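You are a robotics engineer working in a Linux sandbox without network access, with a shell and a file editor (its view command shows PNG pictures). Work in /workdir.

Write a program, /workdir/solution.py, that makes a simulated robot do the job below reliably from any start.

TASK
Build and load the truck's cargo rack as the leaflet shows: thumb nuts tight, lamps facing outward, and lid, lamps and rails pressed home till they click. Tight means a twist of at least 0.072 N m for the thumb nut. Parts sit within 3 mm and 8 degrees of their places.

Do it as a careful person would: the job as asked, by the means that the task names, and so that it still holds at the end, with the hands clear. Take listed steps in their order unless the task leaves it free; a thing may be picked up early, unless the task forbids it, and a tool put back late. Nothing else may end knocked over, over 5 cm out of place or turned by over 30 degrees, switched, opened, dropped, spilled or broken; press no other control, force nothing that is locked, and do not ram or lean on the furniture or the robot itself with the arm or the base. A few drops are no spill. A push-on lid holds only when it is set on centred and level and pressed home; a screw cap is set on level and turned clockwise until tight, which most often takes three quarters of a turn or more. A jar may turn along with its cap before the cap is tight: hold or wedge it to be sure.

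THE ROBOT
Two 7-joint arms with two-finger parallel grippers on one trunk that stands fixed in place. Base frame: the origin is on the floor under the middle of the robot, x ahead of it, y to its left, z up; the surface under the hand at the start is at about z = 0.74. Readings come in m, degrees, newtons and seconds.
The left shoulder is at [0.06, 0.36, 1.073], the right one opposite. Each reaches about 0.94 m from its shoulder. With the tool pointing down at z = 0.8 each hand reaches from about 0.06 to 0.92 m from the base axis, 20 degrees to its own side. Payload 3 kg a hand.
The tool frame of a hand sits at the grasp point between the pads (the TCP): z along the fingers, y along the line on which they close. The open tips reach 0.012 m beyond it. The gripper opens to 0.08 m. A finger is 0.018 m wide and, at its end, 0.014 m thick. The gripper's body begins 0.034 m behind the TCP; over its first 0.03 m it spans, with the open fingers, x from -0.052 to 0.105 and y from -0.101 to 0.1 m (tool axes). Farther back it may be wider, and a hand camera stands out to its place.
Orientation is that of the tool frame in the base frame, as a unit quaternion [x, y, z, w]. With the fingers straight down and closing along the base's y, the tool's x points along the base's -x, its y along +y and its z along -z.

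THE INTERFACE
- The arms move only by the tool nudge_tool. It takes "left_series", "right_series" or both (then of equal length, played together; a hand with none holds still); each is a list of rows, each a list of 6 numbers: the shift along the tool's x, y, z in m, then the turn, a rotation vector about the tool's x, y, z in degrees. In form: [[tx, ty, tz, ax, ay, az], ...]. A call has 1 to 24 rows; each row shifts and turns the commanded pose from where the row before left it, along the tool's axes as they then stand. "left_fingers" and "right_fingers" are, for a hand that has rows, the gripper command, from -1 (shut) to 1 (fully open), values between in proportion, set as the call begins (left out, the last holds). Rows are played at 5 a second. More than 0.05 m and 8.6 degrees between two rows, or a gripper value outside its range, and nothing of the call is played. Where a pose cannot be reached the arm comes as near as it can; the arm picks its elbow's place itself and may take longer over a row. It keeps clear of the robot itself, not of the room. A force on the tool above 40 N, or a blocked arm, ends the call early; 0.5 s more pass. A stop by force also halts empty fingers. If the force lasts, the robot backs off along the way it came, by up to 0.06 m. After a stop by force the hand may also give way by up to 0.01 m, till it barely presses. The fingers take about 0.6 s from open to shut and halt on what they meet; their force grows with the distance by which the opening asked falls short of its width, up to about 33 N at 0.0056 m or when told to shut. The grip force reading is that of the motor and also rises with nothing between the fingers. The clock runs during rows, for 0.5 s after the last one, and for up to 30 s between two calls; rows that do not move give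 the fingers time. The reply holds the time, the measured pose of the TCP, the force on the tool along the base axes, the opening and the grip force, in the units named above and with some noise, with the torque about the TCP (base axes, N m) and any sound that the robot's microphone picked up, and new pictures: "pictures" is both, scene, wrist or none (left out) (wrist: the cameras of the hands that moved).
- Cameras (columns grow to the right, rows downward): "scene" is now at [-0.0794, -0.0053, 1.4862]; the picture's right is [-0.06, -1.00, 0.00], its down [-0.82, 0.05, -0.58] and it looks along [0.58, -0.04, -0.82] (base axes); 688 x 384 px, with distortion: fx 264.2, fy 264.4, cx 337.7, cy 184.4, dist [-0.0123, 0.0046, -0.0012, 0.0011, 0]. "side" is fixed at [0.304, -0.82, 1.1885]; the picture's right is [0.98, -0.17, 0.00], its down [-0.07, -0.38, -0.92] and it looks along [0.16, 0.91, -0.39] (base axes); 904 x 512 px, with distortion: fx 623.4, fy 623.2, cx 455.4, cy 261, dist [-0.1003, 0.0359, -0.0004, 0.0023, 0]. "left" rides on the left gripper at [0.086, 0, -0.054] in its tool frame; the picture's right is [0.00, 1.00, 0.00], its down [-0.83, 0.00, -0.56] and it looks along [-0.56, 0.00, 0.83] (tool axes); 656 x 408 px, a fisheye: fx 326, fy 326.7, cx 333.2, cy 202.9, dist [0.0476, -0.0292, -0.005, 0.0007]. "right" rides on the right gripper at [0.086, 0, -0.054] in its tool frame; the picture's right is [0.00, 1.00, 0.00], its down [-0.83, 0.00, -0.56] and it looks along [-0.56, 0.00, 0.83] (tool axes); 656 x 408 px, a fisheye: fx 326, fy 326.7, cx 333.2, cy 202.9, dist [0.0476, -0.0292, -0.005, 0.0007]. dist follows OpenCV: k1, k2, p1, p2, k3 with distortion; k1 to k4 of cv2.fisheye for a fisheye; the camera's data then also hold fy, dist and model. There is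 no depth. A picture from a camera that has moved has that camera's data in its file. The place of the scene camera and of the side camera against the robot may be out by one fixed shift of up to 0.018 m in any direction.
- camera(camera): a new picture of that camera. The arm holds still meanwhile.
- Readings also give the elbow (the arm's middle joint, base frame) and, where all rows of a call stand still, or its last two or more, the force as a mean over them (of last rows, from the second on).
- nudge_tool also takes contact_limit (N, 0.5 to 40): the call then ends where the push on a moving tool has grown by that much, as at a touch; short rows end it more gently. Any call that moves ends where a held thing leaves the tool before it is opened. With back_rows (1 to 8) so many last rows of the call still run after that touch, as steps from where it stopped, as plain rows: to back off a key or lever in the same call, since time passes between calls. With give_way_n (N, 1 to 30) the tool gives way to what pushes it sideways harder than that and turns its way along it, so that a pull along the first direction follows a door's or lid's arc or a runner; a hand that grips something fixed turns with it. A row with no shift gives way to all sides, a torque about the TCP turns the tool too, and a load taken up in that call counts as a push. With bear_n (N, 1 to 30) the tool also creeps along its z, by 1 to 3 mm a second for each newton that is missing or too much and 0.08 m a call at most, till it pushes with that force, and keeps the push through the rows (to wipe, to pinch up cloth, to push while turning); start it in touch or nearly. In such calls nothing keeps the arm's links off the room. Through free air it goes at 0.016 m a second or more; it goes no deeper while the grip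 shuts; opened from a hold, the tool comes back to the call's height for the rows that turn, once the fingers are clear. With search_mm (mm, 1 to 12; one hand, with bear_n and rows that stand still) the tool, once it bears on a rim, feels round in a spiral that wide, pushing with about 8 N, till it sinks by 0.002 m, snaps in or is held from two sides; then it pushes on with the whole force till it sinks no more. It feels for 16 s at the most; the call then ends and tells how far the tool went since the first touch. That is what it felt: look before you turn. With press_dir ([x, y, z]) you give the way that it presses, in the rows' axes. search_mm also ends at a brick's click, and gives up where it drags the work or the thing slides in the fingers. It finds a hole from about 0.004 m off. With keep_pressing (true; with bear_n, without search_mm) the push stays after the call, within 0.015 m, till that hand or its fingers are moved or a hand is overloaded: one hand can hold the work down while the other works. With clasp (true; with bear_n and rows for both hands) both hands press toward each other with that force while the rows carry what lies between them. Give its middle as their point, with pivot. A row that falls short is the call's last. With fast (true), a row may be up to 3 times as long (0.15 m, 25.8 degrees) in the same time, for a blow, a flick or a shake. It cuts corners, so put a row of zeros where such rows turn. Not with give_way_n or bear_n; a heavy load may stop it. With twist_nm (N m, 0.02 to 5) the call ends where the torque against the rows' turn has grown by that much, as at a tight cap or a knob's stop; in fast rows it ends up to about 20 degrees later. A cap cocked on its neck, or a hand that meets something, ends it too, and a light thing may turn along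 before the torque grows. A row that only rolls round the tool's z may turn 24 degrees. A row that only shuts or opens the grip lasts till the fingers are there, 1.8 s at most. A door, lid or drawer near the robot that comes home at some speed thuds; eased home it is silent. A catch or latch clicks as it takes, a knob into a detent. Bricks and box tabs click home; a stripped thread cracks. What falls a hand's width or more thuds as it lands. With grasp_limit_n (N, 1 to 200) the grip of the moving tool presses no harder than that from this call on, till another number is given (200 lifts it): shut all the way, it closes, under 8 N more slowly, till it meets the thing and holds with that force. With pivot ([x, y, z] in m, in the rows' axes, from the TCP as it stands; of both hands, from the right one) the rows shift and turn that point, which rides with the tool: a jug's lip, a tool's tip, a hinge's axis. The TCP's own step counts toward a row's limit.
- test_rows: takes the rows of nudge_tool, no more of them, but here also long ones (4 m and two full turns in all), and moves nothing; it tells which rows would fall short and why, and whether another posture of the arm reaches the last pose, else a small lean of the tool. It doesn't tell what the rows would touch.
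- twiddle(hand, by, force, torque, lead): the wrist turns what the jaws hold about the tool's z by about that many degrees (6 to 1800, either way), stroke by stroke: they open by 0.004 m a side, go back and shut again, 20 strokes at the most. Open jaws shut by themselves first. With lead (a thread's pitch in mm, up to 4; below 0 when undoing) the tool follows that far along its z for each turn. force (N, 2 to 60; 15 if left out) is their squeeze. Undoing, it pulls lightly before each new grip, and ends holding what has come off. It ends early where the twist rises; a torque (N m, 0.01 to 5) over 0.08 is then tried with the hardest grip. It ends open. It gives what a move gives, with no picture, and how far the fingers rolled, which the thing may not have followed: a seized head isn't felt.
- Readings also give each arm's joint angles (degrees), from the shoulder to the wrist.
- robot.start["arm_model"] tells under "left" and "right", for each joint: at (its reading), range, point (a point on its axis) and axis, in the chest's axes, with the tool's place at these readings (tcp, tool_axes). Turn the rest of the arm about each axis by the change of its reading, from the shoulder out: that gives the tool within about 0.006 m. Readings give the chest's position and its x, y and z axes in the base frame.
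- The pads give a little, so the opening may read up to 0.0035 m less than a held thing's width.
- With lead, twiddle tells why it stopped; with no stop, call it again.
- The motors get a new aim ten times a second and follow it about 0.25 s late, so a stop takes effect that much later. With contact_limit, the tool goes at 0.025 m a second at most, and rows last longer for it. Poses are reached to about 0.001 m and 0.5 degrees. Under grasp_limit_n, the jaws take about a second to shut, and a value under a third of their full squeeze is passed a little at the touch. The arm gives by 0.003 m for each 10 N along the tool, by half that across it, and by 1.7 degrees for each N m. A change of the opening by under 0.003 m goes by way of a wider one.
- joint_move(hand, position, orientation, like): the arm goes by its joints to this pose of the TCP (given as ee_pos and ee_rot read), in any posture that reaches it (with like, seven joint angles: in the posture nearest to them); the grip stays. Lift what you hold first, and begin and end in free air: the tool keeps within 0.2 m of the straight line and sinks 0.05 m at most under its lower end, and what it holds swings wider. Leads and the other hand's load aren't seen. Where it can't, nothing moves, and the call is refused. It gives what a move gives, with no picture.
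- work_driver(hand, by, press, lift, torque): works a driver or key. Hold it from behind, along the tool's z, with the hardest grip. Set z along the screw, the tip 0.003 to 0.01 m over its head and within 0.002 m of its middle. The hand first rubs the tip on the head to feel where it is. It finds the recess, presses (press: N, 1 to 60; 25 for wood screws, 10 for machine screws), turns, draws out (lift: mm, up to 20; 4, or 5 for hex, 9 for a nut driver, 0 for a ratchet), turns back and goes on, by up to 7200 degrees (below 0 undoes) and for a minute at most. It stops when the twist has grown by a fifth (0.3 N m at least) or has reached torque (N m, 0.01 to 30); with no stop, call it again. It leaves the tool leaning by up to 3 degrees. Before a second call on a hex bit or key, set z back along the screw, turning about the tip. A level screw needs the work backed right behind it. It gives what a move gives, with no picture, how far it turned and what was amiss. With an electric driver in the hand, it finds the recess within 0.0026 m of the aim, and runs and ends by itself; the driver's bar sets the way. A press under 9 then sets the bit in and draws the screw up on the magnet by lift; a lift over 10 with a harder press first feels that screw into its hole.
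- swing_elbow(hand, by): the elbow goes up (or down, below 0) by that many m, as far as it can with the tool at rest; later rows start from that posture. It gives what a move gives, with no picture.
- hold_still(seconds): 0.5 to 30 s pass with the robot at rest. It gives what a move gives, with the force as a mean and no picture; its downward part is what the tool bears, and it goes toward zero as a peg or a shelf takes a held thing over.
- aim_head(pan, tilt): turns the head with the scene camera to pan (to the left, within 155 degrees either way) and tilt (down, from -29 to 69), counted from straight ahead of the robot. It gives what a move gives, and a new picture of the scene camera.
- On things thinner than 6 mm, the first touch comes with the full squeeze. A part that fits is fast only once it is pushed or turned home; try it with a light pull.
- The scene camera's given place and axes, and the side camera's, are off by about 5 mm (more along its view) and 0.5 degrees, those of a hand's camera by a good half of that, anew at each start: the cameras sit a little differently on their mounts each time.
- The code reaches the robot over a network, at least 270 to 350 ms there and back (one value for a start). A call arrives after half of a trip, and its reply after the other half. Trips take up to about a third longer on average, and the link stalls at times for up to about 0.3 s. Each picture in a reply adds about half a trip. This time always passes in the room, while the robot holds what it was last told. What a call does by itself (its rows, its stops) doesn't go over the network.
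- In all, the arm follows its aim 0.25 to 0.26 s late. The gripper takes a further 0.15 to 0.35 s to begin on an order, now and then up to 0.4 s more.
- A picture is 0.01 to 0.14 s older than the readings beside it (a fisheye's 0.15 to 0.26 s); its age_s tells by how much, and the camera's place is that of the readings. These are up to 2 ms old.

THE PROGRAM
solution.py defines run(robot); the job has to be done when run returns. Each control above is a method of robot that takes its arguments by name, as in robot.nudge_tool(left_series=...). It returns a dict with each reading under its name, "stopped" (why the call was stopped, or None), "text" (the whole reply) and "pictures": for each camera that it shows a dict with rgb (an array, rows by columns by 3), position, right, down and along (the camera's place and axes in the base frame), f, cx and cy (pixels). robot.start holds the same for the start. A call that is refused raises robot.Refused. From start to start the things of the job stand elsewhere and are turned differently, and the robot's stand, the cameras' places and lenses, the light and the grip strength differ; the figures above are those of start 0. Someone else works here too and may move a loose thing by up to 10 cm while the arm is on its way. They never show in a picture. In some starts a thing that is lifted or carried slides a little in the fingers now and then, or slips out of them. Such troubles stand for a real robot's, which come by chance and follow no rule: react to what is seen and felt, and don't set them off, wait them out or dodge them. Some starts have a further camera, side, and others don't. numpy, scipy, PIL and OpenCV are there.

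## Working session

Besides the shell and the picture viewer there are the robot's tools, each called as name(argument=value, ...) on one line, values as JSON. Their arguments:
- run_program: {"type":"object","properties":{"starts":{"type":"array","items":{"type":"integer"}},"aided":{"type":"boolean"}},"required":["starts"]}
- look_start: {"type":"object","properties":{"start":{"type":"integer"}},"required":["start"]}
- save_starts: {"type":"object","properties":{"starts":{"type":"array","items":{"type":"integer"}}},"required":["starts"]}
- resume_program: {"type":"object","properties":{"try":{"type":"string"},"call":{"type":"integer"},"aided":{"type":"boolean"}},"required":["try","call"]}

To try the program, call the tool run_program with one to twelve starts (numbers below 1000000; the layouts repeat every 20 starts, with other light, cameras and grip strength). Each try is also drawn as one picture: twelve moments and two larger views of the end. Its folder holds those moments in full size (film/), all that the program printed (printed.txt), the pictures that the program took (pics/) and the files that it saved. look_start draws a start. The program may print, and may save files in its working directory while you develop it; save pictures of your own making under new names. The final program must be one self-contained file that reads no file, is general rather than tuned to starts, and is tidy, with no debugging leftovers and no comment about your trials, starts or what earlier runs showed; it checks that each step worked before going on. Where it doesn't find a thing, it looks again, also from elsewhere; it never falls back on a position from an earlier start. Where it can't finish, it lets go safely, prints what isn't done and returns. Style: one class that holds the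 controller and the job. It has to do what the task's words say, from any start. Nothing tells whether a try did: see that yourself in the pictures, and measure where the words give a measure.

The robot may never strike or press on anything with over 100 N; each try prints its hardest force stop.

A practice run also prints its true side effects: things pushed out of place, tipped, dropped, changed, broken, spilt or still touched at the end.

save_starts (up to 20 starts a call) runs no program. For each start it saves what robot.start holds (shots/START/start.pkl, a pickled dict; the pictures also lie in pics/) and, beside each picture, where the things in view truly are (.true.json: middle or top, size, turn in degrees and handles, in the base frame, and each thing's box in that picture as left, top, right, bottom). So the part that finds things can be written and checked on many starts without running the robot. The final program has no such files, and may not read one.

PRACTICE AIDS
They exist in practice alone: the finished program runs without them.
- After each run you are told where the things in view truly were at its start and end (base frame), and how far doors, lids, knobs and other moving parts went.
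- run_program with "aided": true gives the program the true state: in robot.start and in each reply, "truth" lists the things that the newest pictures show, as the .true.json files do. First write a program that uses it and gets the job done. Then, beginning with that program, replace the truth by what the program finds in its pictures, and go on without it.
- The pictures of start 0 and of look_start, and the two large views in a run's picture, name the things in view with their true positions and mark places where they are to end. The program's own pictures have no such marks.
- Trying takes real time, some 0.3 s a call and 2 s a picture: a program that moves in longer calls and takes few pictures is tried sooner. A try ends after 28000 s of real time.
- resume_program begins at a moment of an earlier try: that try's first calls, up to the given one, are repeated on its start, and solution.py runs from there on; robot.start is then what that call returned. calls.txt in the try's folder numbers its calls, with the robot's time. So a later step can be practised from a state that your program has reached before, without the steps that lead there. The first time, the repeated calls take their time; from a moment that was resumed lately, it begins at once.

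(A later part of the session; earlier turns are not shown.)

```bash
cd /workdir/dev; sed -n 1,460p p5.py
```

```text
# ---------------------------------------------------------------- the job

TRAVEL = 0.125          # height of the TCP over the table on the way
GIVE = 0.37 * MM        # how far the arm yields to each newton
THREAD = 4.3 * MM       # how far a nut goes down its stud
LEAD = 0.8 * MM / 360   # for each degree
FIRM_TWIST = 0.14
FOLDED, STRETCHED = 0.232, 0.712    # how near to its shoulder a wrist can be, and how far
TRIES = 6


class Setback(Exception):
    """A step hasn't gone as it should."""


class RackBuilder:
    def __init__(self, robot):
        self.robot = robot
        self.reading = dict(robot.start)
        self.hands = [Bag(name=name, side=side, shoulder=np.array([0.06, 0.36 * side, 1.073]),
                          parking=[0.46, 0.45 * side, 1.3], parked=False, pressed=False,
                          camera=Bag(pose=MOUNT), wood=np.array([130, 110, 85], np.float32))
                      for name, side in (('left', 1), ('right', -1))]
        for hand in self.hands:
            hand.aim = self.tool(hand)
        self.table = 0.74
        self.deck = None
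        self.scene = []
        self.cells = TABLE + [0, 0, self.table]
        self.boards = np.zeros((0, 3))
        self.bare = self.area = np.zeros(TABLE.shape[:2], bool)
        self.shunned = []
        self.lost_at = np.array([0.5, 0, 0.74])
        self.clicks = 0
        self.done = set()
        self.silent = []
        self.inspected = False

    # ------------------------------------------------------------ moving

    def tool(self, hand):
        pose = frame(self.reading[hand.name + '_ee_pos'])
        pose[:3, :3] = Rotation.from_quat(self.reading[hand.name + '_ee_rot']).as_matrix()
        return pose

    def width(self, hand):
        return self.reading[hand.name + '_gripper_width']

    def support(self, hand):
        return self.reading[hand.name + '_ft_force'][2]

    def order(self, control, **arguments):
        try:
            return getattr(self.robot, control)(**arguments)
        except self.robot.Refused as refusal:
            raise Setback('a move was refused: %s' % refusal)

    def shun(self, hand, pose):
        """Remembers a pose of a hand, so that the next plan differs."""
        self.shunned.append((hand, self.aloft(pose)))

    def mishap(self, hand, pose, what):
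        self.shun(hand, pose)
        return Setback(what)

    def play(self, series, **options):
        """Plays the rows of one or both hands, and keeps track of the poses that they are told and of clicks."""
        reply = self.order('nudge_tool', **{hand.name + '_series': rows for hand, rows in series}, **options)
        self.reading.update(reply)
        heard = str(reply.get('heard', ''))
        self.clicks += heard.count('snap') - heard.count('pop')
        for hand, rows in series:
            hand.parked = False
            for row in rows:
                hand.aim = hand.aim @ twist(row * ROW_UNITS)
            miss = untwist(inv(hand.aim) @ self.tool(hand))
            hand.astray = norm(miss[:3]) > 0.008 or norm(miss[3:]) > 4 * DEG
            if reply['stopped']:
                hand.aim = self.tool(hand)
            elif 'bear_n' in options:
                hand.aim = raised(self.tool(hand), -GIVE * max(self.support(hand), 0))
            elif np.any(rows):
                hand.aim = hand.aim @ twist(miss * (1 if hand.astray or hand.pressed else 0.25))
            hand.pressed = 'bear_n' in options or hand.pressed and not np.any(rows)
        return reply

    def nudge(self, hand, rows, opening=None, **options):
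        if opening is not None:
            options[hand.name + '_fingers'] = float(np.clip(opening / 0.04 - 1, -1, 1))
        return self.play([(hand, rows)], **options)

    def move(self, hand, *goals, opening=None, look=False):
        """Goes through the goals in straight lines; with look, returns a view from the last one."""
        calls = [[]]
        for start, goal in zip([hand.aim, *goals], goals):
            rows = eased(hand, start, goal)
            if len(calls[-1]) + len(rows) > 22:
                calls.append([])
            calls[-1] += rows
        for rows in calls:
            last = look and rows is calls[-1]
            long = (norm(np.reshape(rows, (-1, 2, 3)), axis=2) > [0.048, 8.4]).any()
            reply = self.nudge(hand, rows + STILL * 2 * last, opening, fast=bool(long),
                               pictures='wrist' if last else 'none')
            if reply['stopped'] and self.width(hand) < 2 * MM:
                raise Setback(reply['stopped'])
            if reply['stopped'] or hand.astray:
                raise self.mishap(hand, goals[-1], reply['stopped'] or 'the hand fell short of its goal')
        return view_of(reply, hand) if look else None

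    def feel(self, hand, goal, limit):
        """Goes slowly to the goal; tells whether the hand met that force on the way."""
        count = int(np.clip(norm(goal[:3, 3] - hand.aim[:3, 3]) / 0.0025, 1, 23)) + 1
        rows = rows_of(between(hand, hand.aim, goal, np.linspace(0, 1, count + 1)))
        stopped = self.nudge(hand, rows, contact_limit=limit)['stopped']
        if hand.astray and not stopped:
            raise self.mishap(hand, goal, 'the hand fell short of its goal')
        return bool(stopped)

    def push(self, hand, force, way=0):
        """Sinks by about so much till it bears with that force, giving way to the sides."""
        for _ in range(3):
            reply = self.nudge(hand, STILL * min(10 + int(way / 0.003), 24), bear_n=force, give_way_n=1,
                               press_dir=(-hand.aim[2, :3]).tolist())
            if reply['stopped'] or self.support(hand) > 0.45 * force:
                return

    def relax(self, hand):
        """Takes the strain of a push out of the arm."""
        self.nudge(hand, STILL * 6, bear_n=1.5, give_way_n=1, press_dir=(-hand.aim[2, :3]).tolist())

    def aloft(self, tool):
        return raised(tool, max(0, self.table + TRAVEL - tool[2, 3]))

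    def route(self, hand, start, goal):
        """Poses that lead up from a start, clear of the leaflets and of the own shoulder, and down to a goal."""
        def room(stops):
            return min(min(clearance(pose, boxes, self.boards), stretch(hand, pose) - FOLDED)
                       for a, b in zip(stops, stops[1:]) for pose in between(hand, a, b, np.linspace(0.1, 0.9, 9)))

        loads = [apply(t.pose, t.model.corners) for t in self.scene if t.hand is hand]
        boxes = np.array([*hand_boxes(0, 0.08), *[(load.min(0), load.max(0)) for load in loads]])
        up, over = self.aloft(start), self.aloft(goal)
        ways = [[up, over]]
        ways += [[up, frame((x, 0, 0)) @ between(hand, up, over, [0.5])[0], over] for x in (0.06, 0.12)]
        ways += [[up, frame((x, 0, 0)) @ up, frame((x, 0, 0)) @ over, over] for x in (-0.06, -0.12)]
        stops = [start, *max(ways, key=room), goal]
        return [b for a, b in zip(stops, stops[1:]) if not np.allclose(a, b, atol=2e-3)] or [goal]

    def travel(self, hand, goal, **options):
        self.make_way(hand)
        return self.move(hand, *self.route(hand, hand.aim, goal), **options)

    def swivel(self, hand):
        """How far the elbow has wandered to the side of the way from the shoulder to the wrist."""
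        sideways = unit(np.cross([0, 0, 1], wrist(self.tool(hand)) - hand.shoulder))
        return abs(sideways @ (self.reading[hand.name + '_elbow'] - hand.shoulder))

    def make_way(self, hand):
        """Takes the other hand away, and brings this one's elbow back up if it has wandered."""
        self.park(self.hands[hand is self.hands[0]])
        if hand.aim[2, 3] > self.table + TRAVEL - 0.01:
            if 0.1 < self.swivel(hand) < 0.26:
                note('elbow', self.swivel(hand))
                self.reading.update(self.order('swing_elbow', hand=hand.name, by=0.3))
                hand.aim = self.tool(hand)
            if self.swivel(hand) > 0.13:
                self.unwind(hand)

    def unwind(self, hand):
        """Lifts a hand and takes it to its parking place by its joints, which gives the arm its usual posture."""
        note('unwind', self.swivel(hand))
        self.nudge(hand, eased(hand, hand.aim, raised(hand.aim, max(0, self.table + 2 * TRAVEL - hand.aim[2, 3]))))
        self.reading.update(self.order('joint_move', hand=hand.name, position=hand.parking, orientation=[0, 1, 0, 0],
                                       like=[-13, -25, 0, 110, 0, 95, -13]))
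        hand.aim = self.tool(hand)

    def park(self, hand):
        """Takes a hand high up, where the other can pass under it."""
        if not hand.parked:
            try:
                self.move(hand, *self.route(hand, hand.aim, frame(hand.parking) @ DOWN))
            except Setback:
                self.unwind(hand)
            hand.parked = True

    # ------------------------------------------------------------ planning

    def loose(self):
        return [thing for thing in self.scene if thing.kind.holds and thing.step is None]

    def obstacles(self, but=None):
        return np.concatenate([self.boards] + [surface(t) for t in self.scene if t is not but and not t.hand])

    def effort(self, hand, tool, boxes, points):
        """What speaks against a pose of a hand; infinite where it won't do."""
        room, lean = tool_yaw(hand, tool)[1], 180 - tilt(tool)
        near, far = sorted(stretch(hand, pose) for pose in (tool, self.aloft(tool)))
        if room < 12 + lean / 2 or near < FOLDED or far > STRETCHED or lowest(tool, boxes) < self.table:
            return np.inf
        strain = 100 * max(0, FOLDED + 0.05 - near, far - STRETCHED + 0.05) + ((164 - room) / 120) ** 2
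        failed = sum(np.exp(-norm(untwist(inv(pose) @ self.aloft(tool)) / spread(15, 20)) ** 2)
                     for other, pose in self.shunned if other is hand)
        gap = min(clearance(raised(tool, z), boxes, points) for z in ((0, 0.012, 0.024) if lean > 10 else (0,)))
        if not gap and not clearance(raised(tool, 0.025), boxes, points):
            return np.inf
        return (crowding(gap) + strain + CLASH / 2 * failed
                + hand.parked * 0.25 + np.interp(-tool[1, 3] * hand.side, (0, 0.18, 0.38), (0, 1, 13)))

    def pickups(self, part, options):
        """The ways in which a hand can pick a part up in one of these grips, easiest first."""
        points, ways = self.obstacles(but=part), []
        for grip, hand in product(options, self.hands):
            effort = self.effort(hand, part.pose @ grip.onset, hand_boxes(grip.width, grip.opening), points)
            if effort < np.inf:
                ways.append(Bag(part=part, hand=hand, grip=grip, helper=None, effort=grip.cost + effort))
        return sorted(ways, key=lambda way: way.effort)

    def relays(self, part, pickups):
        """The ways in which one hand picks a fallen part up and the other takes it over by its top."""
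        ways = []
        upright = new_thing(part.kind, frame((0, 0, self.table)))
        for grip, hand in product(grips(upright, self.table, [0]), self.hands):
            best = Bag(effort=CLASH)
            for helper in pickups if np.allclose(grip.onset, grip.pose) else []:
                effort, relative = helper.effort + grip.cost, inv(helper.grip.pose) @ grip.pose
                if effort >= best.effort:
                    break
                offer = None if helper.hand is hand or tilt(relative) < 60 else meeting(helper.hand, relative)
                gap = 0 if offer is None else hands_apart(relative, helper.grip, grip)
                if gap > 2.5 * MM:
                    effort += 2 * crowding(gap) + sum(self.effort(*pose, PALM, self.boards) for pose in
                                                      ((helper.hand, offer), (hand, offer @ relative)))
                    if effort < best.effort:
                        best = Bag(part=part, hand=hand, grip=grip, helper=helper, offer=offer, effort=effort)
            if best.effort < CLASH:
                ways.append(best)
        return ways

    def plan(self, part, ways, goals):
        """The best of the ways to take a part, with the best of the goals, which come with a cost of their own."""
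        points = self.obstacles(but=part)
        poses, costs = np.reshape([pose for pose, _ in goals], (-1, 4, 4)), np.array([cost for _, cost in goals])
        best = Bag(part=part, cost=np.inf, effort=np.inf)
        for way in sorted(ways, key=lambda way: way.effort):
            tools, boxes = poses @ way.grip.pose, hand_boxes(way.grip.width, way.grip.width + 4 * MM)
            totals = way.effort + costs + np.arccos(np.clip(-tools[:, 2, 2], -1, 1)) ** 2 * 10
            for k in np.flatnonzero((totals < best.cost) & (lowest(tools, boxes) > self.table)):
                effort = self.effort(way.hand, tools[k], boxes, points) if totals[k] < best.cost else np.inf
                if totals[k] + effort < best.cost:
                    best = Bag(**{**vars(way), 'effort': way.effort + effort}, goal=poses[k], cost=totals[k] + effort)
        return best

    def plan_mounting(self, part, place):
        """The best way to bring a part straight to a place on the deck. Of fallen parts, only those that click
        go straight there; the others are stood up and looked at first."""
        fallen, ways = tilt(part.pose) > 25, []
        if part.steady and (part.kind.click or not fallen):
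            ways = self.pickups(part, grips(part, self.table, range(-30, 61 if fallen else 31, 15)))
            ways += self.relays(part, self.pickups(part, pinches(part, self.table))) if fallen else []
        return self.plan(part, ways, [(self.deck.pose @ place @ frame(yaw=turn), 0)
                                      for turn in range(0, 360, part.kind.period or 30)])

    def room_for(self, part):
        """How much bare table there is round each cell, but for a part."""
        free = np.pad(self.bare[1:-1, 1:-1], 1)
        free[cells_of(self.obstacles(but=part))] = False
        return np.minimum(ndimage.distance_transform_edt(free) * CELL, 0.1)

    def open_spots(self, part, rests):
        """Goals on the table for a part, with costs that prefer it upright and with room all round."""
        room = self.room_for(part)
        appeal = room + self.area - norm(TABLE[..., :2] - [0.48, 0], axis=-1) ** 2 / 3
        spots = zip(*np.nonzero(self.area & (appeal == ndimage.maximum_filter(appeal, 25))))
        spots = sorted(spots, key=lambda spot: appeal[spot])[-6:]
        goals = []
        for rest, spot, yaw in product(rests, spots, range(0, 360, 45)):
            goal = frame(TABLE[spot] + [0, 0, self.table], yaw) @ rest
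            gap = room[cells_of(apply(goal, part.model.corners))].min()
            goals += [(raised(goal, fall * MM), tilt(rest) / 2 + 2 * fall - 150 * gap + 15)
                      for fall in (0, 4, 8) if gap > 0.012]
        return goals

    def plan_aside(self, part):
        """The best way to bring a part to an open spot on the table, as far toward upright as the hands can."""
        rests = part.kind.rests[0 not in part.kind.levels:] + [resting(part.model, part.pose)] * (not part.steady)
        ways = self.pickups(part, pinches(part, self.table))
        if part.steady and tilt(part.pose) > 25 and 0 in part.kind.levels:
            ways += self.relays(part, ways)
        return self.plan(part, ways, self.open_spots(part, rests))

    def plan_drag(self, part):
        """The best way to draw a part out into the open with the fingertips."""
        points, own, boxes = self.obstacles(but=part), surface(part), hand_boxes(0, 0)
        free = np.isfinite(self.cells[..., 2])
        free[cells_of(points[points[:, 2] > own[:, 2].min() + 2.5 * MM])] = False
        room = np.minimum(ndimage.distance_transform_edt(ndimage.binary_opening(free, iterations=2)) * CELL, 0.03)
        shifts = []
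        for yaw, length in product(range(0, 360, 20), (0.02, 0.04, 0.07)):
            shift = frame(yaw=yaw)[:3, 0] * length
            gaps = np.array([room[cells_of(own + s * shift)] for s in np.linspace(0, 1, 11)])
            blocked, gain = (gaps == 0).mean(1), gaps[-1].mean() - gaps[0].mean()
            if blocked.max() < blocked[0] + 0.03 and gain > 2 * MM:
                shifts.append((50 * length - gain / MM, shift))
        best = Bag(part=part, cost=np.inf, effort=np.inf)
        for (tool, cost), hand in product(touches(part), self.hands):
            effort = self.effort(hand, tool, boxes, points)
            for loss, shift in shifts if effort < CLASH else []:
                if cost + effort + loss < best.cost:
                    worst = max(self.effort(hand, frame(s * shift) @ tool, boxes, points) for s in (0, 0.3, 0.6, 1))
                    if cost + worst + loss < best.cost:
                        best = Bag(part=part, hand=hand, tool=tool, shift=shift, effort=worst, cost=cost + worst + loss)
        return best

    def rehearse(self, way):
        """Asks the robot whether the hands can get to the part, to each other and on to the goal."""
        first = way.helper or way
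        self.make_way(first.hand)
        legs = [(first.hand, way.part.pose @ first.grip.onset)]
        if way.helper:
            legs += [(first.hand, way.offer), (way.hand, way.offer @ inv(first.grip.pose) @ way.grip.pose)]
        stops = {hand.name: [hand.aim] for hand in self.hands}
        for hand, tool in legs + [(way.hand, way.goal @ way.grip.pose)]:
            own = stops[hand.name]
            own += self.route(hand, own[-1], tool)
            rows = [row for a, b in zip(own, own[1:]) for row in rows_of(between(hand, a, b, (0, 0.5, 1)))]
            if 'fall short' in self.order('test_rows', **{hand.name + '_series': rows})['text']:
                self.shun(hand, tool)
                return False
        return True

    def sweep(self, point, opening):
        """The hand that can turn best over a point, and the longest run of headings that are free to it."""
        boxes, points = hand_boxes(opening, opening), self.obstacles()
        points = points[norm(points[:, :2] - point[:2], axis=1) > 12 * MM]
        options = []
        for hand in self.hands:
            yaws = easy_yaw(hand, point) + np.arange(-132, 133, 12)
            costs = np.array([self.effort(hand, frame(point, yaw) @ DOWN, boxes, points) for yaw in yaws])
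            runs, count = ndimage.label(costs < 12)
            options += [(costs[runs == k].min() - (runs == k).sum() / 2, hand, yaws[runs == k])
                        for k in range(1, count + 1)]
        return min(options, key=lambda option: option[0], default=(0, None, []))[1:]

    # ------------------------------------------------------------ looking

    def survey(self):
        """Pictures of the whole table from both hands, taken from above the leaflets."""
        views = []
        for x, y in ((0.52, 0.115), (0.68, 0.115), (0.36, 0.115), (0.36, -0.115), (0.52, -0.115), (0.68, -0.115)):
            lean = DOWN @ frame(pitch=15 if x < 0.6 else 10)
            ways = [(hand, hand.aim, frame((x, y + 0.215 * hand.side, 1.04)) @ lean) for hand in self.hands]
            count = max(len(eased(*way)) for way in ways) + 2
            reply = self.play([(way[0], eased(*way, count) + STILL * 2) for way in ways], fast=True, pictures='wrist',
                              left_fingers=1, right_fingers=1)
            views += [view_of(reply, hand) for hand in self.hands]
        return views

    def look_round(self, point):
        """Close pictures of a place from three sides, taken from as near to it as a hand has room to turn."""
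        point = np.array([max(point[0], 0.24), point[1]])
        for back in (0, 0.04, 0.08, 0.12):
            spot = np.r_[point + back * unit(MEETING[:2] - point), self.table + TRAVEL]
            hand, yaws = self.sweep(spot, 0.08)
            if len(yaws) > 6:
                break
        return [self.travel(hand, frame(spot, yaw) @ DOWN, opening=0.08, look=True)
                for yaw in (np.linspace(yaws[0], yaws[-1], 7)[[1, 3, 5]] if hand else [])]

    def standing(self, sort, tries, views, scene):
        """Things of a kind that stand upright as they are laid out, best first."""
        return discover(sort, tries, views, scene, self.cells + [0, 0, sort.levels[0]], sort.rests[0],
                        spread((5, 5, 1), (0, 0, 15)))

    def find_deck(self, views):
        """The lines on the deck repeat, so fits from all round compete unless the first is very good."""
        for deck in self.standing(PLATFORM, 4, views, [])[:1]:
            for size in (1, 0.6):
                starts = [deck.pose @ frame((x * size * MM, y * size * MM, 0), yaw * size + half) for x, y, yaw, half
                          in product((-8, 0, 8), (-9, 0, 9), (-4, 0, 4), (0, 180)) if not (half and x)]
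                if deck.score < 0.6:
                    deck.score = settle(deck, starts, best_views(views, deck, 4), [], spread((5, 5, 1), (0, 0, 5)), 8)
            if deck.score > 0.3:
                return deck
        raise Setback('the deck is not in sight')

    def calibrate(self, views):
        """Finds how each camera sits on its hand, from the pads and the deck, and the table's height."""
        pairs = []
        for hand in self.hands:
            own = [view for view in views if view.hand is hand]
            mean = Bag(**{**vars(own[0]), 'image': np.mean([view.image for view in own], 0)})
            pairs.append((mean, mean.fingers[0]))
            results = []
            for shift in np.mgrid[-3:4:6, -5:6:5, -6:7:6].reshape(3, -1).T:
                hand.camera.pose = MOUNT @ frame(shift * MM)
                share = fit(pairs[-1:], [(hand.camera, spread(4, 0))], [], (12, 8, 5, 3, 2))
                results.append((share, hand.camera.pose))
            hand.camera.pose = max(results, key=lambda result: result[0])[1]
        self.deck = self.find_deck(views)
        fit(pairs * 3 + [(view, self.deck) for view in views],
            [(self.deck, spread((10, 10, 3), (0, 0, 5)))] + [(hand.camera, spread(4, 0.4)) for hand in self.hands],
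            [], (8, 6, 4, 3, 2, 2))
        self.table = self.deck.pose[2, 3]
        self.scene = [self.deck]

    def take_stock(self):
        """Finds the deck, the leaflets and the parts as they are laid out."""
        views = self.survey()
        self.calibrate(views)
        self.scene += [t for t in self.standing(FIXTURES['tray'], 2, views, self.scene)[:1] if t.score > 0.3]
        self.cells, self.bare, self.boards = table_top(views, self.table)
        for sort in KINDS.values():
            count = sum(step[0] is sort for step in STEPS)
            for part in [t for t in self.standing(sort, count + 5, views, self.scene) if t.score > 0.32][:count]:
                level = min(self.table + sort.levels, key=lambda z: abs(z - part.pose[2, 3]))
                part.pose = raised(part.pose, level - part.pose[2, 3])
                note('found', sort.name, part.score, part.pose[:3, 3], heading(part.pose))
                self.scene.append(part)
        self.find_holders(views)
        self.area = among(self.scene)
        self.find_missing(views)

    def find_holders(self, views):
        """The holders of the ladders and the rails lie under these; that of the lamps shows by itself."""
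        for name in ('sand ladder', 'rail'):
            pair = [part.pose for part in self.loose() if part.kind.name == name]
            if len(pair) == 2 and norm((pair[0] - pair[1])[:3, 3]) < 0.07:
                pose = frame((*sum(pair)[:2, 3] / 2, self.table), heading(pair[0]))
                self.scene.append(new_thing(FIXTURES[name + ' holder'], pose))
        self.scene += [t for t in self.standing(FIXTURES['lamp holder'], 3, views, self.scene)[:1] if t.score > 0.35]

    def take_stock_again(self):
        """Looks over the table anew, and searches for each loose part that isn't where it was."""
        views = self.survey()
        try:
            self.follow_deck(best_views(views, self.deck, 4))
        except Setback:
            pose = self.find_deck(views).pose
            pose = pose @ frame(yaw=180 * (pose[:3, 0] @ self.deck.pose[:3, 0] < 0))
            self.deck.pose = raised(pose, self.table - pose[2, 3])
            self.follow_deck(best_views(views, self.deck, 4))
        self.bare = table_top(views, self.table)[1]
        for part in self.loose():
            score = settle(part, [part.pose], best_views(views, part, 4), self.scene, spread((2, 2, 0), (0, 0, 5)), 5)
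            note('known', part.kind.name, score)
            if score < 0.3 or part.doubtful:
                self.forget(part)
        self.find_missing(views)

    def find_missing(self, views):
        for sort in KINDS.values():
            for _ in range(sum(step[0] is sort for step in STEPS) - sum(t.kind is sort for t in self.scene)):
                self.search(sort, views)

    def forget(self, part):
        self.scene = [t for t in self.scene if t is not part]
        self.done.discard(part.step)
```

```bash
cd /workdir/dev; sed -n 460,900p p5.py
```

```text
        self.done.discard(part.step)

    def vacant(self, sort):
        """The first step for that kind that has no part yet."""
        return min(k for k, step in enumerate(STEPS) if step[0] is sort and all(t.step != k for t in self.scene))

    def ground(self):
        """The cells of the table, lifted onto the broad things that stand there."""
        points, rise = self.obstacles()[len(self.boards):], np.zeros(TABLE.shape[:2])
        np.maximum.at(rise, cells_of(points), points[:, 2] - self.table)
        return self.cells + ndimage.grey_erosion(ndimage.grey_closing(rise, 2), 5)[..., None] * [0, 0, 1]

    def guesses(self, sort, views, tries):
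        """Where and how a missing part may rest, on the table, on the deck or in its place; best first."""
        ground, limits = self.ground(), spread(5, (8, 8, 12 * bool(sort.period)))
        found = [part for rest in sort.rests for part in discover(sort, tries, views, self.scene, ground, rest, limits)]
        goal = self.deck.pose @ STEPS[self.vacant(sort)][1]
        part = new_thing(sort, goal)
        part.score = settle(part, [goal, raised(goal, 5 * MM)], best_views(views, part, 4), self.scene,
                            spread((1, 1, 3), 2), 6)
        return best_first(credible(found, ground) + [part])

    def examine(self, sort, point):
        """Works out from close by whether a missing part is about there, and how it lies; best first."""
        views, ground = self.look_round(point), self.ground()
        found = [part for part in self.guesses(sort, views, 3) if norm(middle_of(part)[:2] - point[:2]) < 0.08]
        if views and not (found and found[0].score > 0.5):
            found = best_first(found + credible([tumbled(sort, point, views, self.scene, ground)], ground))
        note('examine', sort.name, point, *[np.r_[t.score, middle_of(t) * 1000, t.pose[2, :3]] for t in found[:3]])
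        return [part for part in found if part.score > 0.24]

    def enter(self, part):
        """Takes a part that has been examined into the scene: as mounted if it has come to sit in its place."""
        step = self.vacant(part.kind)
        part.examined = True
        self.scene.append(part)
        if is_at(part, self.deck.pose @ STEPS[step][1]):
            self.mount(part, step, STEPS[step][1])
        else:
            part.steady = bed(part, self.table)

    def find_again(self, part):
        """Examines a part where a hand has just left it."""
        self.forget(part)
        self.lost_at = middle_of(part)
        found = self.examine(part.kind, self.lost_at)
        if not found:
            raise Setback('the %s is not where the hand left it' % part.kind.name)
        self.enter(found[0])

    def search(self, sort, views):
        """Examines the places where a missing part seems to be, where a hand last lost a part, and the deck."""
        points = [middle_of(guess) for guess in self.guesses(sort, views, 4) if guess.score > 0.2]
        points = points[:1] + [self.lost_at, self.deck.pose[:3, 3]] + points[1:4]
        found = []
        for k, point in enumerate(points):
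            if all(part.score < 0.36 for part in found) and all(norm((point - p)[:2]) > 0.04 for p in points[:k]):
                found += self.examine(sort, point)
        if found:
            self.enter(best_first(found)[0])

    def follow_deck(self, views):
        """The deck stands loose: measures where it is now, and moves what is on it along."""
        before, load = self.deck.pose, [t for t in self.scene if t.step is not None]
        rack = new_thing(PLATFORM, before)
        rack.model = join(DECK, *[placed(part.model, part.place) for part in load])

        def fitted(start, slack, reaches):
            rack.pose = start
            return fit([(view, rack) for view in views], [(rack, slack * spread((2, 2, 0.1), (0.02, 0.02, 1)))],
                       [t for t in self.scene[1:] if t.step is None], reaches), rack.pose

        results = [fitted(before, 1, reaches) for reaches in ((3, 3, 2, 2), (8, 5, 3, 2, 2))]
        if views and max(share for share, _ in results) < 0.42:
            pivot = views[0].tool[:3, 3] if len(views) == 1 else before[:3, 3]
            results += [fitted(frame(pivot + shift, yaw) @ frame(-pivot) @ before, 3, (14, 10, 6, 3, 2))
                        for shift in np.array([(0, 0, 0), (7, 0, 0), (-7, 0, 0), (0, 7, 0), (0, -7, 0)]) * MM
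                        for yaw in range(-16, 17, 4)]
        share, pose = max(results, key=lambda result: result[0])
        note('deck', share, untwist(inv(before) @ pose) / spread(1, 1))
        if share < 0.33:
            raise Setback('the deck is not where it was')
        self.deck.pose = pose
        for part in load:
            part.pose = pose @ part.place

    def sight(self, part, view):
        """Measures where a loose part lies from close by."""
        before, turn = part.pose, bool(part.kind.period)
        limits = spread((3, 3, 0), (0, 0, 8 * turn)) if tilt(before) < 1 else spread(0.7, 0.5)
        score = settle(part, [before], [view], self.scene, limits, 8)
        if score < 0.45 and not part.examined:
            starts = [before @ frame((x * MM, y * MM, 0), yaw * turn)
                      for x, y, yaw in np.mgrid[-5:6:5, -5:6:5, -12:13:12].reshape(3, -1).T]
            score = settle(part, [part.pose] + starts, [view], self.scene, limits, 8)
        note('look', score, untwist(inv(before) @ part.pose) / spread(1, 1))
        if score < (0.13 if part.examined else 0.33):
            raise Setback('the %s is not where it was' % part.kind.name)

    def sight_held(self, part, view, wide):
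        """Measures how a part sits between the pads: as it was gripped, slid down or, with wide, slid any way."""
        before, turn = part.gripped, bool(part.kind.period)
        score = settle(part, [before], [view], self.scene, spread((0.5, 0.5, 0.3), (0.4, 0.4, 0.6 * turn)), 4)
        firm, down, limits = part.pose, -view.tool[2, :3], spread((0.6, 0.6, 2), (1, 1, turn))
        slid = settle(part, [frame(down * z * MM) @ before for z in (2, 4, 6, 8, 10)], [view], self.scene, limits, 5)
        if wide:
            starts = [frame((x * MM, 0, 0), pitch=pitch) @ pose
                      for pose, x, pitch in product((before, part.pose), (-8, -4, 0, 4, 8), (-6, 0, 6))]
            slid = settle(part, starts, [view], self.scene, limits, 5)
        moved = middle_of(part) - apply(before, part.model.middle)
        note('held', score, untwist(firm @ inv(before)) / spread(1, 1), slid, moved / MM)
        if slid < score + 0.07 or (moved @ down < 2 * MM and not wide):
            part.pose = firm

    def agreement(self, part, views):
        """How well the pictures show a mounted part in its place."""
        pose = part.pose
        score = settle(part, [pose], views, self.scene, spread((0.5, 0.5, 2), (0.2, 0.2, 2)), 6)
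        note('check', score, untwist(inv(pose) @ part.pose) / spread(1, 1), part.kind.name)
        part.pose = pose
        return score

    def verify(self, part, views):
        """Makes sure that a part sits in its place, from more sides where the first pictures leave doubt."""
        if self.agreement(part, views) < 0.25:
            views = self.look_round(middle_of(part))
            self.follow_deck(views)
            if self.agreement(part, views) < 0.15:
                self.forget(part)
                raise Setback('the %s is not in its place' % part.kind.name)

    # ------------------------------------------------------------ handling

    def shut_on(self, way, tool):
        """Feels its way to a pose round a part and shuts the fingers. Returns the part's pose in them."""
        part, hand, grip = way.part, way.hand, way.grip
        if self.feel(hand, tool, 3) and norm((self.tool(hand) - tool)[:3, 3]) > 3 * MM:
            raise self.mishap(hand, tool, 'the hand met something short of the %s' % part.kind.name)
        self.nudge(hand, STILL * 2, 0)
        slip = inv(self.tool(hand)) @ tool
        note('grip', (self.width(hand) - grip.width) / MM, untwist(slip) / spread(1, 1))
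        if abs(self.width(hand) + 0.7 * MM - grip.width) > (2.5 * MM if part.steady else 0.6 * grip.width):
            raise self.mishap(hand, tool, 'the fingers did not get the %s' % part.kind.name)
        return frame(slip[:3, 3] * [1, 0, 1]) @ inv(grip.pose)

    def carry(self, part, hand, pose, home):
        """Enters a part as held. Its home is where it is put back if something goes wrong."""
        part.hand, part.width, part.pose, part.gripped, part.home = hand, self.width(hand), pose, pose, home

    def pick(self, way):
        part, hand, grip = way.part, way.hand, way.grip
        part.doubtful = True
        tool = part.pose @ grip.onset
        self.sight(part, self.travel(hand, self.aloft(tool), opening=grip.opening, look=True))
        tool = part.pose @ grip.onset
        view = self.move(hand, raised(tool, max(self.table + 0.075 - tool[2, 3], 0.03)), look=True)
        if self.agreement(part, [view]) < (0.1 if part.examined else 0.2) * part.steady:
            raise Setback('the %s has moved' % part.kind.name)
        pose = self.shut_on(way, tool)
        if over_deck(self.deck, middle_of(part)) and self.feel(hand, raised(tool, 0.015), 2.5):
            raise self.mishap(hand, tool, 'the %s is caught on the deck' % part.kind.name)
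        self.carry(part, hand, pose, tool @ inv(grip.pose))

    def back_off(self, hand):
        """Opens the fingers a little and draws them back along their length."""
        self.nudge(hand, STILL * 2, max(self.width(hand), hand.grip.opening))
        self.move(hand, hand.aim @ frame((0, 0, -0.07)))

    def hand_over(self, way):
        part, giver, taker = way.part, way.helper.hand, way.hand
        giver.grip, taker.grip = way.helper.grip, way.grip
        self.sight_held(part, self.move(giver, self.aloft(giver.aim), look=True), wide=False)
        self.travel(giver, way.offer)
        tool = self.tool(giver) @ part.pose @ way.grip.pose
        self.move(taker, *(tool @ frame((0, 0, -back)) for back in (0.12, 0.035)), opening=way.grip.opening)
        try:
            pose = self.shut_on(way, tool)
        except Setback:
            self.back_off(taker)
            raise
        self.carry(part, taker, pose, frame((*apply(part.home, part.model.middle)[:2], self.table), heading(part.home)))
        self.back_off(giver)

    def take(self, way):
        note('PART', way.part.kind.name, way.hand.name, way.cost, way.part.pose[:3, 3], np.r_[tilt(way.part.pose), 180 - tilt(way.part.pose @ (way.helper or way).grip.pose), 180 - tilt(way.goal @ way.grip.pose)])
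        note('way', 'relay' if way.helper else 'alone', 'steady' if way.part.steady else 'unsteady', 'to', way.goal[:3, 3], tilt(way.goal), 'w', (way.helper or way).grip.width / MM, (way.helper or way).grip.pose[:3, 3] / MM) if way.part.examined or not over_deck(self.deck, way.goal[:3, 3]) else 0
        self.pick(way.helper or way)
        if way.helper:
            self.hand_over(way)

    def let_go(self, part, pose, by):
        hand, part.hand, part.pose = part.hand, None, pose
        self.nudge(hand, STILL * 2, self.width(hand) + by)

    def set_down(self, part, goal):
        hand, tool = part.hand, goal @ inv(part.pose)
        self.travel(hand, raised(tool, 0.025))
        self.feel(hand, raised(tool, -0.003), 2.5)
        self.let_go(part, goal, 10 * MM)
        self.move(hand, self.aloft(hand.aim))

    def put_back(self, part):
        """Sets a held part down where it came from, or on an open spot if the hand can't do that."""
        way = Bag(part=part, hand=part.hand, grip=Bag(pose=inv(part.pose), width=part.width), effort=0)
        goals = [(part.home, -CLASH / 3)] + self.open_spots(part, [resting(part.model, part.home)])
        self.set_down(part, getattr(self.plan(part, [way], goals), 'goal', part.home))

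    def set_aside(self, way):
        self.take(way)
        self.set_down(way.part, way.goal)
        self.find_again(way.part)

    def drag(self, way):
        """Bears lightly on a part with the shut fingers and draws it over the table."""
        part, hand = way.part, way.hand
        note('DRAG', part.kind.name, hand.name, way.effort, way.shift / MM, way.tool[:3, 3], 180 - tilt(way.tool))
        part.doubtful = True
        self.travel(hand, raised(way.tool, 0.015), opening=0)
        self.feel(hand, raised(way.tool, -0.004), 2)
        poses = between(hand, hand.aim, frame(way.shift) @ hand.aim, np.linspace(0, 1, 19))
        self.nudge(hand, STILL * 4 + rows_of(poses), bear_n=3, press_dir=(-hand.aim[2, :3]).tolist())
        self.move(hand, self.aloft(hand.aim))
        self.shun(hand, way.tool)
        part.pose = frame(way.shift) @ part.pose
        self.find_again(part)

    def mount(self, part, step, place):
        part.pose, part.step, part.place, part.doubtful = self.deck.pose @ place, step, place, False

    def insert(self, part, place):
        """Brings a held part down into its place on the deck, and presses it in if it is to click."""
        hand, sort, clicks = part.hand, part.kind, self.clicks
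        entry = sort.entry - 5 * MM * np.isclose(place[2, 3], 27 * MM)

        def seat(x=0, y=0):
            return self.deck.pose @ frame((x * MM, y * MM, 0)) @ place @ inv(part.pose)

        def height():
            note('at', untwist(inv(seat()) @ self.tool(hand)) / spread(1, 1), self.clicks - clicks)
            if abs(self.width(hand) - part.width) > 3 * MM:
                raise Setback('the %s has left the fingers' % sort.name)
            return self.tool(hand)[2, 3] - seat()[2, 3]

        view = self.travel(hand, raised(seat(), entry + 0.014), look=True)
        for attempt, shift in enumerate([(0, 0)] * 4 + [(1.5, 0), (-1.5, 0), (0, 1.5), (0, -1.5)]):
            self.follow_deck([view])
            self.sight_held(part, view, wide=attempt in (2, 3))
            self.move(hand, raised(seat(*shift), entry + 0.004))
            self.push(hand, 6, entry)
            for force in (16, 26):
                stuck = self.clicks <= clicks if sort.click else 5.5 * MM < height() < entry - 3 * MM
                if stuck:
                    self.push(hand, force)
            self.relax(hand)
            if height() < entry - 3 * MM or self.clicks > clicks:
                return
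            view = self.move(hand, raised(seat(), entry + 0.014), look=True)
        raise self.mishap(hand, seat(), 'the %s does not go into its place' % sort.name)

    def options(self, direct, may_drag):
        """Ways to deal with a part, the plainest first: mount it as it lies, set it aside, drag it clear or take a
        neighbour away. Dragging comes first where the fingers have failed twice."""
        part, middle = direct.part, middle_of(direct.part)
        failed = sum(norm((pose[:3, 3] - middle)[:2]) < 0.03 for _, pose in self.shunned) > 1
        if may_drag and failed:
            yield self.plan_drag(part)
        yield direct
        yield self.plan_aside(part)
        if may_drag and not failed:
            yield self.plan_drag(part)
        for other in sorted(self.loose(), key=lambda t: norm(middle_of(t) - middle))[1:4]:
            if norm(middle_of(other) - middle) < 0.11:
                yield self.plan_aside(other)

    def choose(self, sort, place):
        """The way to bring a part of a kind to a place, once it has been made fit to be taken. One that has strayed
        or stands close to the places goes first."""
        def haste(way):
            places = [(self.deck.pose @ at)[:3, 3] for other, at in STEPS if other is sort]
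            gap = norm(places - way.part.pose[:3, 3], axis=1).min()
            return min(way.cost, 2 * CLASH) + 200 * min(0.08, gap) - 3 * CLASH * way.part.examined

        for attempt in range(10):
            parts = [t for t in self.loose() if t.kind is sort]
            if not parts:
                raise Setback('no %s is in sight' % sort.name)
            direct, ways = min((self.plan_mounting(part, place) for part in parts), key=haste), []
            for way in self.options(direct, direct.part.examined and attempt < 4):
                ways.append(way)
                if way.effort <= CLASH:
                    break
            else:
                way = min((way for way in ways if way.part is direct.part), key=lambda way: way.effort)
            if way.cost == np.inf:
                break
            if hasattr(way, 'shift'):
                self.drag(way)
            elif self.rehearse(way):
                if way is direct:
                    return way
                self.set_aside(way)
        raise Setback('no hand can take the %s as it lies' % sort.name)

    def fetch(self, step):
        """Brings a part of the right kind to the place of a step."""
        way = self.choose(*STEPS[step])
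        part, place = way.part, inv(self.deck.pose) @ way.goal
        self.take(way)
        self.insert(part, place)
        self.let_go(part, way.goal, 4.7 * MM)
        self.mount(part, step, place)
        view = self.move(way.hand, self.aloft(way.hand.aim), look=True)
        self.follow_deck([view])
        self.verify(part, [view])

    def screw(self, nut):
        """Turns a nut down its stud stroke by stroke, till it resists a measured twist in two grips."""
        width = nut.kind.holds[0].width
        seat = apply(nut.pose, [0, 0, 17.5 * MM])
        hand, yaws = self.sweep(seat, width + 7 * MM)
        if len(yaws) < 4:
            raise Setback('no hand has room to turn the nut')
        note('sweep', hand.name, yaws[0], yaws[-1])

        def grip_pose(yaw):
            return frame(seat + [0, 0, max(THREAD - nut.rolled * LEAD, 0)], yaw) @ DOWN

        firm = 0
        self.travel(hand, raised(grip_pose(yaws[-1]), 0.025), opening=width + 7 * MM)
        self.feel(hand, grip_pose(yaws[-1]), 4)
        while firm < 2:
            self.nudge(hand, STILL * 2, 0)
            if abs(self.width(hand) - width) > 3 * MM or nut.rolled > 3600:
                raise Setback('the nut does not tighten')
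            step = 3 if firm else 20 if (nut.rolled + np.ptp(yaws)) * LEAD < THREAD else 7
            turn = min(np.ptp(yaws), 24 * step)
            stopped = self.nudge(hand, roll(turn, step), twist_nm=0.1, bear_n=8)['stopped']
            tight = stopped and all(self.nudge(hand, roll(24, 2), twist_nm=FIRM_TWIST)['stopped'] for _ in range(2))
            yaw = tool_yaw(hand, hand.aim)[0]
            nut.rolled, firm = nut.rolled + yaws[-1] - yaw, firm + 1 if tight else 0
            self.nudge(hand, STILL * 2, width + 7 * MM)
            if firm < 2:
                self.nudge(hand, rows_of([hand.aim, grip_pose(yaw)]) + roll(yaw - yaws[-1], 23))
        note('screwed', nut.rolled)
        self.follow_deck([self.move(hand, self.aloft(hand.aim), look=True)])

    def press(self, part):
        """Presses on top of a mounted part with the shut fingers."""
        top = part.pose @ frame((0, 0, part.model.corners[:, 2].max() + 12 * MM))
        boxes, points = hand_boxes(0, 0), self.obstacles(but=part)
        hand, tool = min(((hand, top @ frame(yaw=yaw) @ DOWN) for hand in self.hands for yaw in range(0, 360, 45)),
                         key=lambda way: self.effort(*way, boxes, points))
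        note('press', part.kind.name)
        self.travel(hand, raised(tool, 0.012), opening=0)
        self.push(hand, 25, 0.012)
        self.relax(hand)
        self.follow_deck([self.move(hand, self.aloft(hand.aim), look=True)])

    def press_home(self):
        """Each part that clicks has to have been heard to; presses them, newest first, while a click is missing."""
        parts = sorted((t for t in self.scene if t.step is not None and t.kind.click), key=lambda t: -t.step)
        for part in parts[:1] + parts:
            if self.clicks < len(parts):
                self.press(part)
        if self.clicks < len(parts):
            self.silent.append(parts[0].kind.name)
        self.clicks = len(parts)

    def withdraw(self):
        """Sets down what a hand still holds, lets go, and lifts the hands clear."""
        for hand in self.hands:
            for part in [t for t in self.scene if t.hand is hand]:
                self.lost_at = hand.aim[:3, 3]
                if self.width(hand) > 2 * MM:
                    self.put_back(part)
                self.forget(part)
            if not hand.parked:
                self.nudge(hand, STILL * 2, self.width(hand) + 6 * MM)
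                self.park(hand)

    # ------------------------------------------------------------ the leaflet

    def carry_out(self, step):
        if all(t.step != step for t in self.scene):
            self.fetch(step)
        for part in self.scene:
            if part.step == step and part.kind.name == 'thumb nut':
                self.screw(part)
        self.press_home()
        self.done.add(step)

    def inspect(self):
        """Looks the finished rack over, but for the parts that others cover and hold."""
        views = self.look_round(self.deck.pose[:3, 3])
        self.follow_deck(views)
        for part in [t for t in self.scene if t.step is not None and t.kind.name not in ('sand ladder', 'cool box')]:
            self.verify(part, views)
        self.inspected = True

    def left_to_do(self):
        return [step for step in range(len(STEPS)) if step not in self.done]

    def advance(self):
        if self.left_to_do():
            self.carry_out(self.left_to_do()[0])
        else:
            self.inspect()

    def persist(self, action):
        """Does something; after a setback, takes the hands back, looks at the table anew and tries again."""
        for attempt in range(TRIES):
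            try:
                if attempt:
                    self.withdraw()
                    if self.deck:
                        self.take_stock_again()
                action()
                return True
            except (Setback, ValueError, IndexError) as setback:
                print('Setback: %s.' % setback)
                note('SETBACK', setback, '' if isinstance(setback, Setback) else traceback.format_exc())
        return False

    def build(self):
        going = self.persist(self.take_stock)
        for _ in range(len(STEPS) + TRIES):
            going = going and self.persist(self.advance) and not self.inspected
        self.persist(self.withdraw)
        if self.silent:
            print('Pressed hard, but not heard to click: %s.' % ', '.join(self.silent))
        if self.left_to_do():
            print('Not done: %s.' % ', '.join(STEPS[step][0].name for step in self.left_to_do()))
        else:
            print('The rack is built and loaded%s.' % ('' if self.inspected else ', but has not passed the last look'))


def run(robot):
    RackBuilder(robot).build()
```

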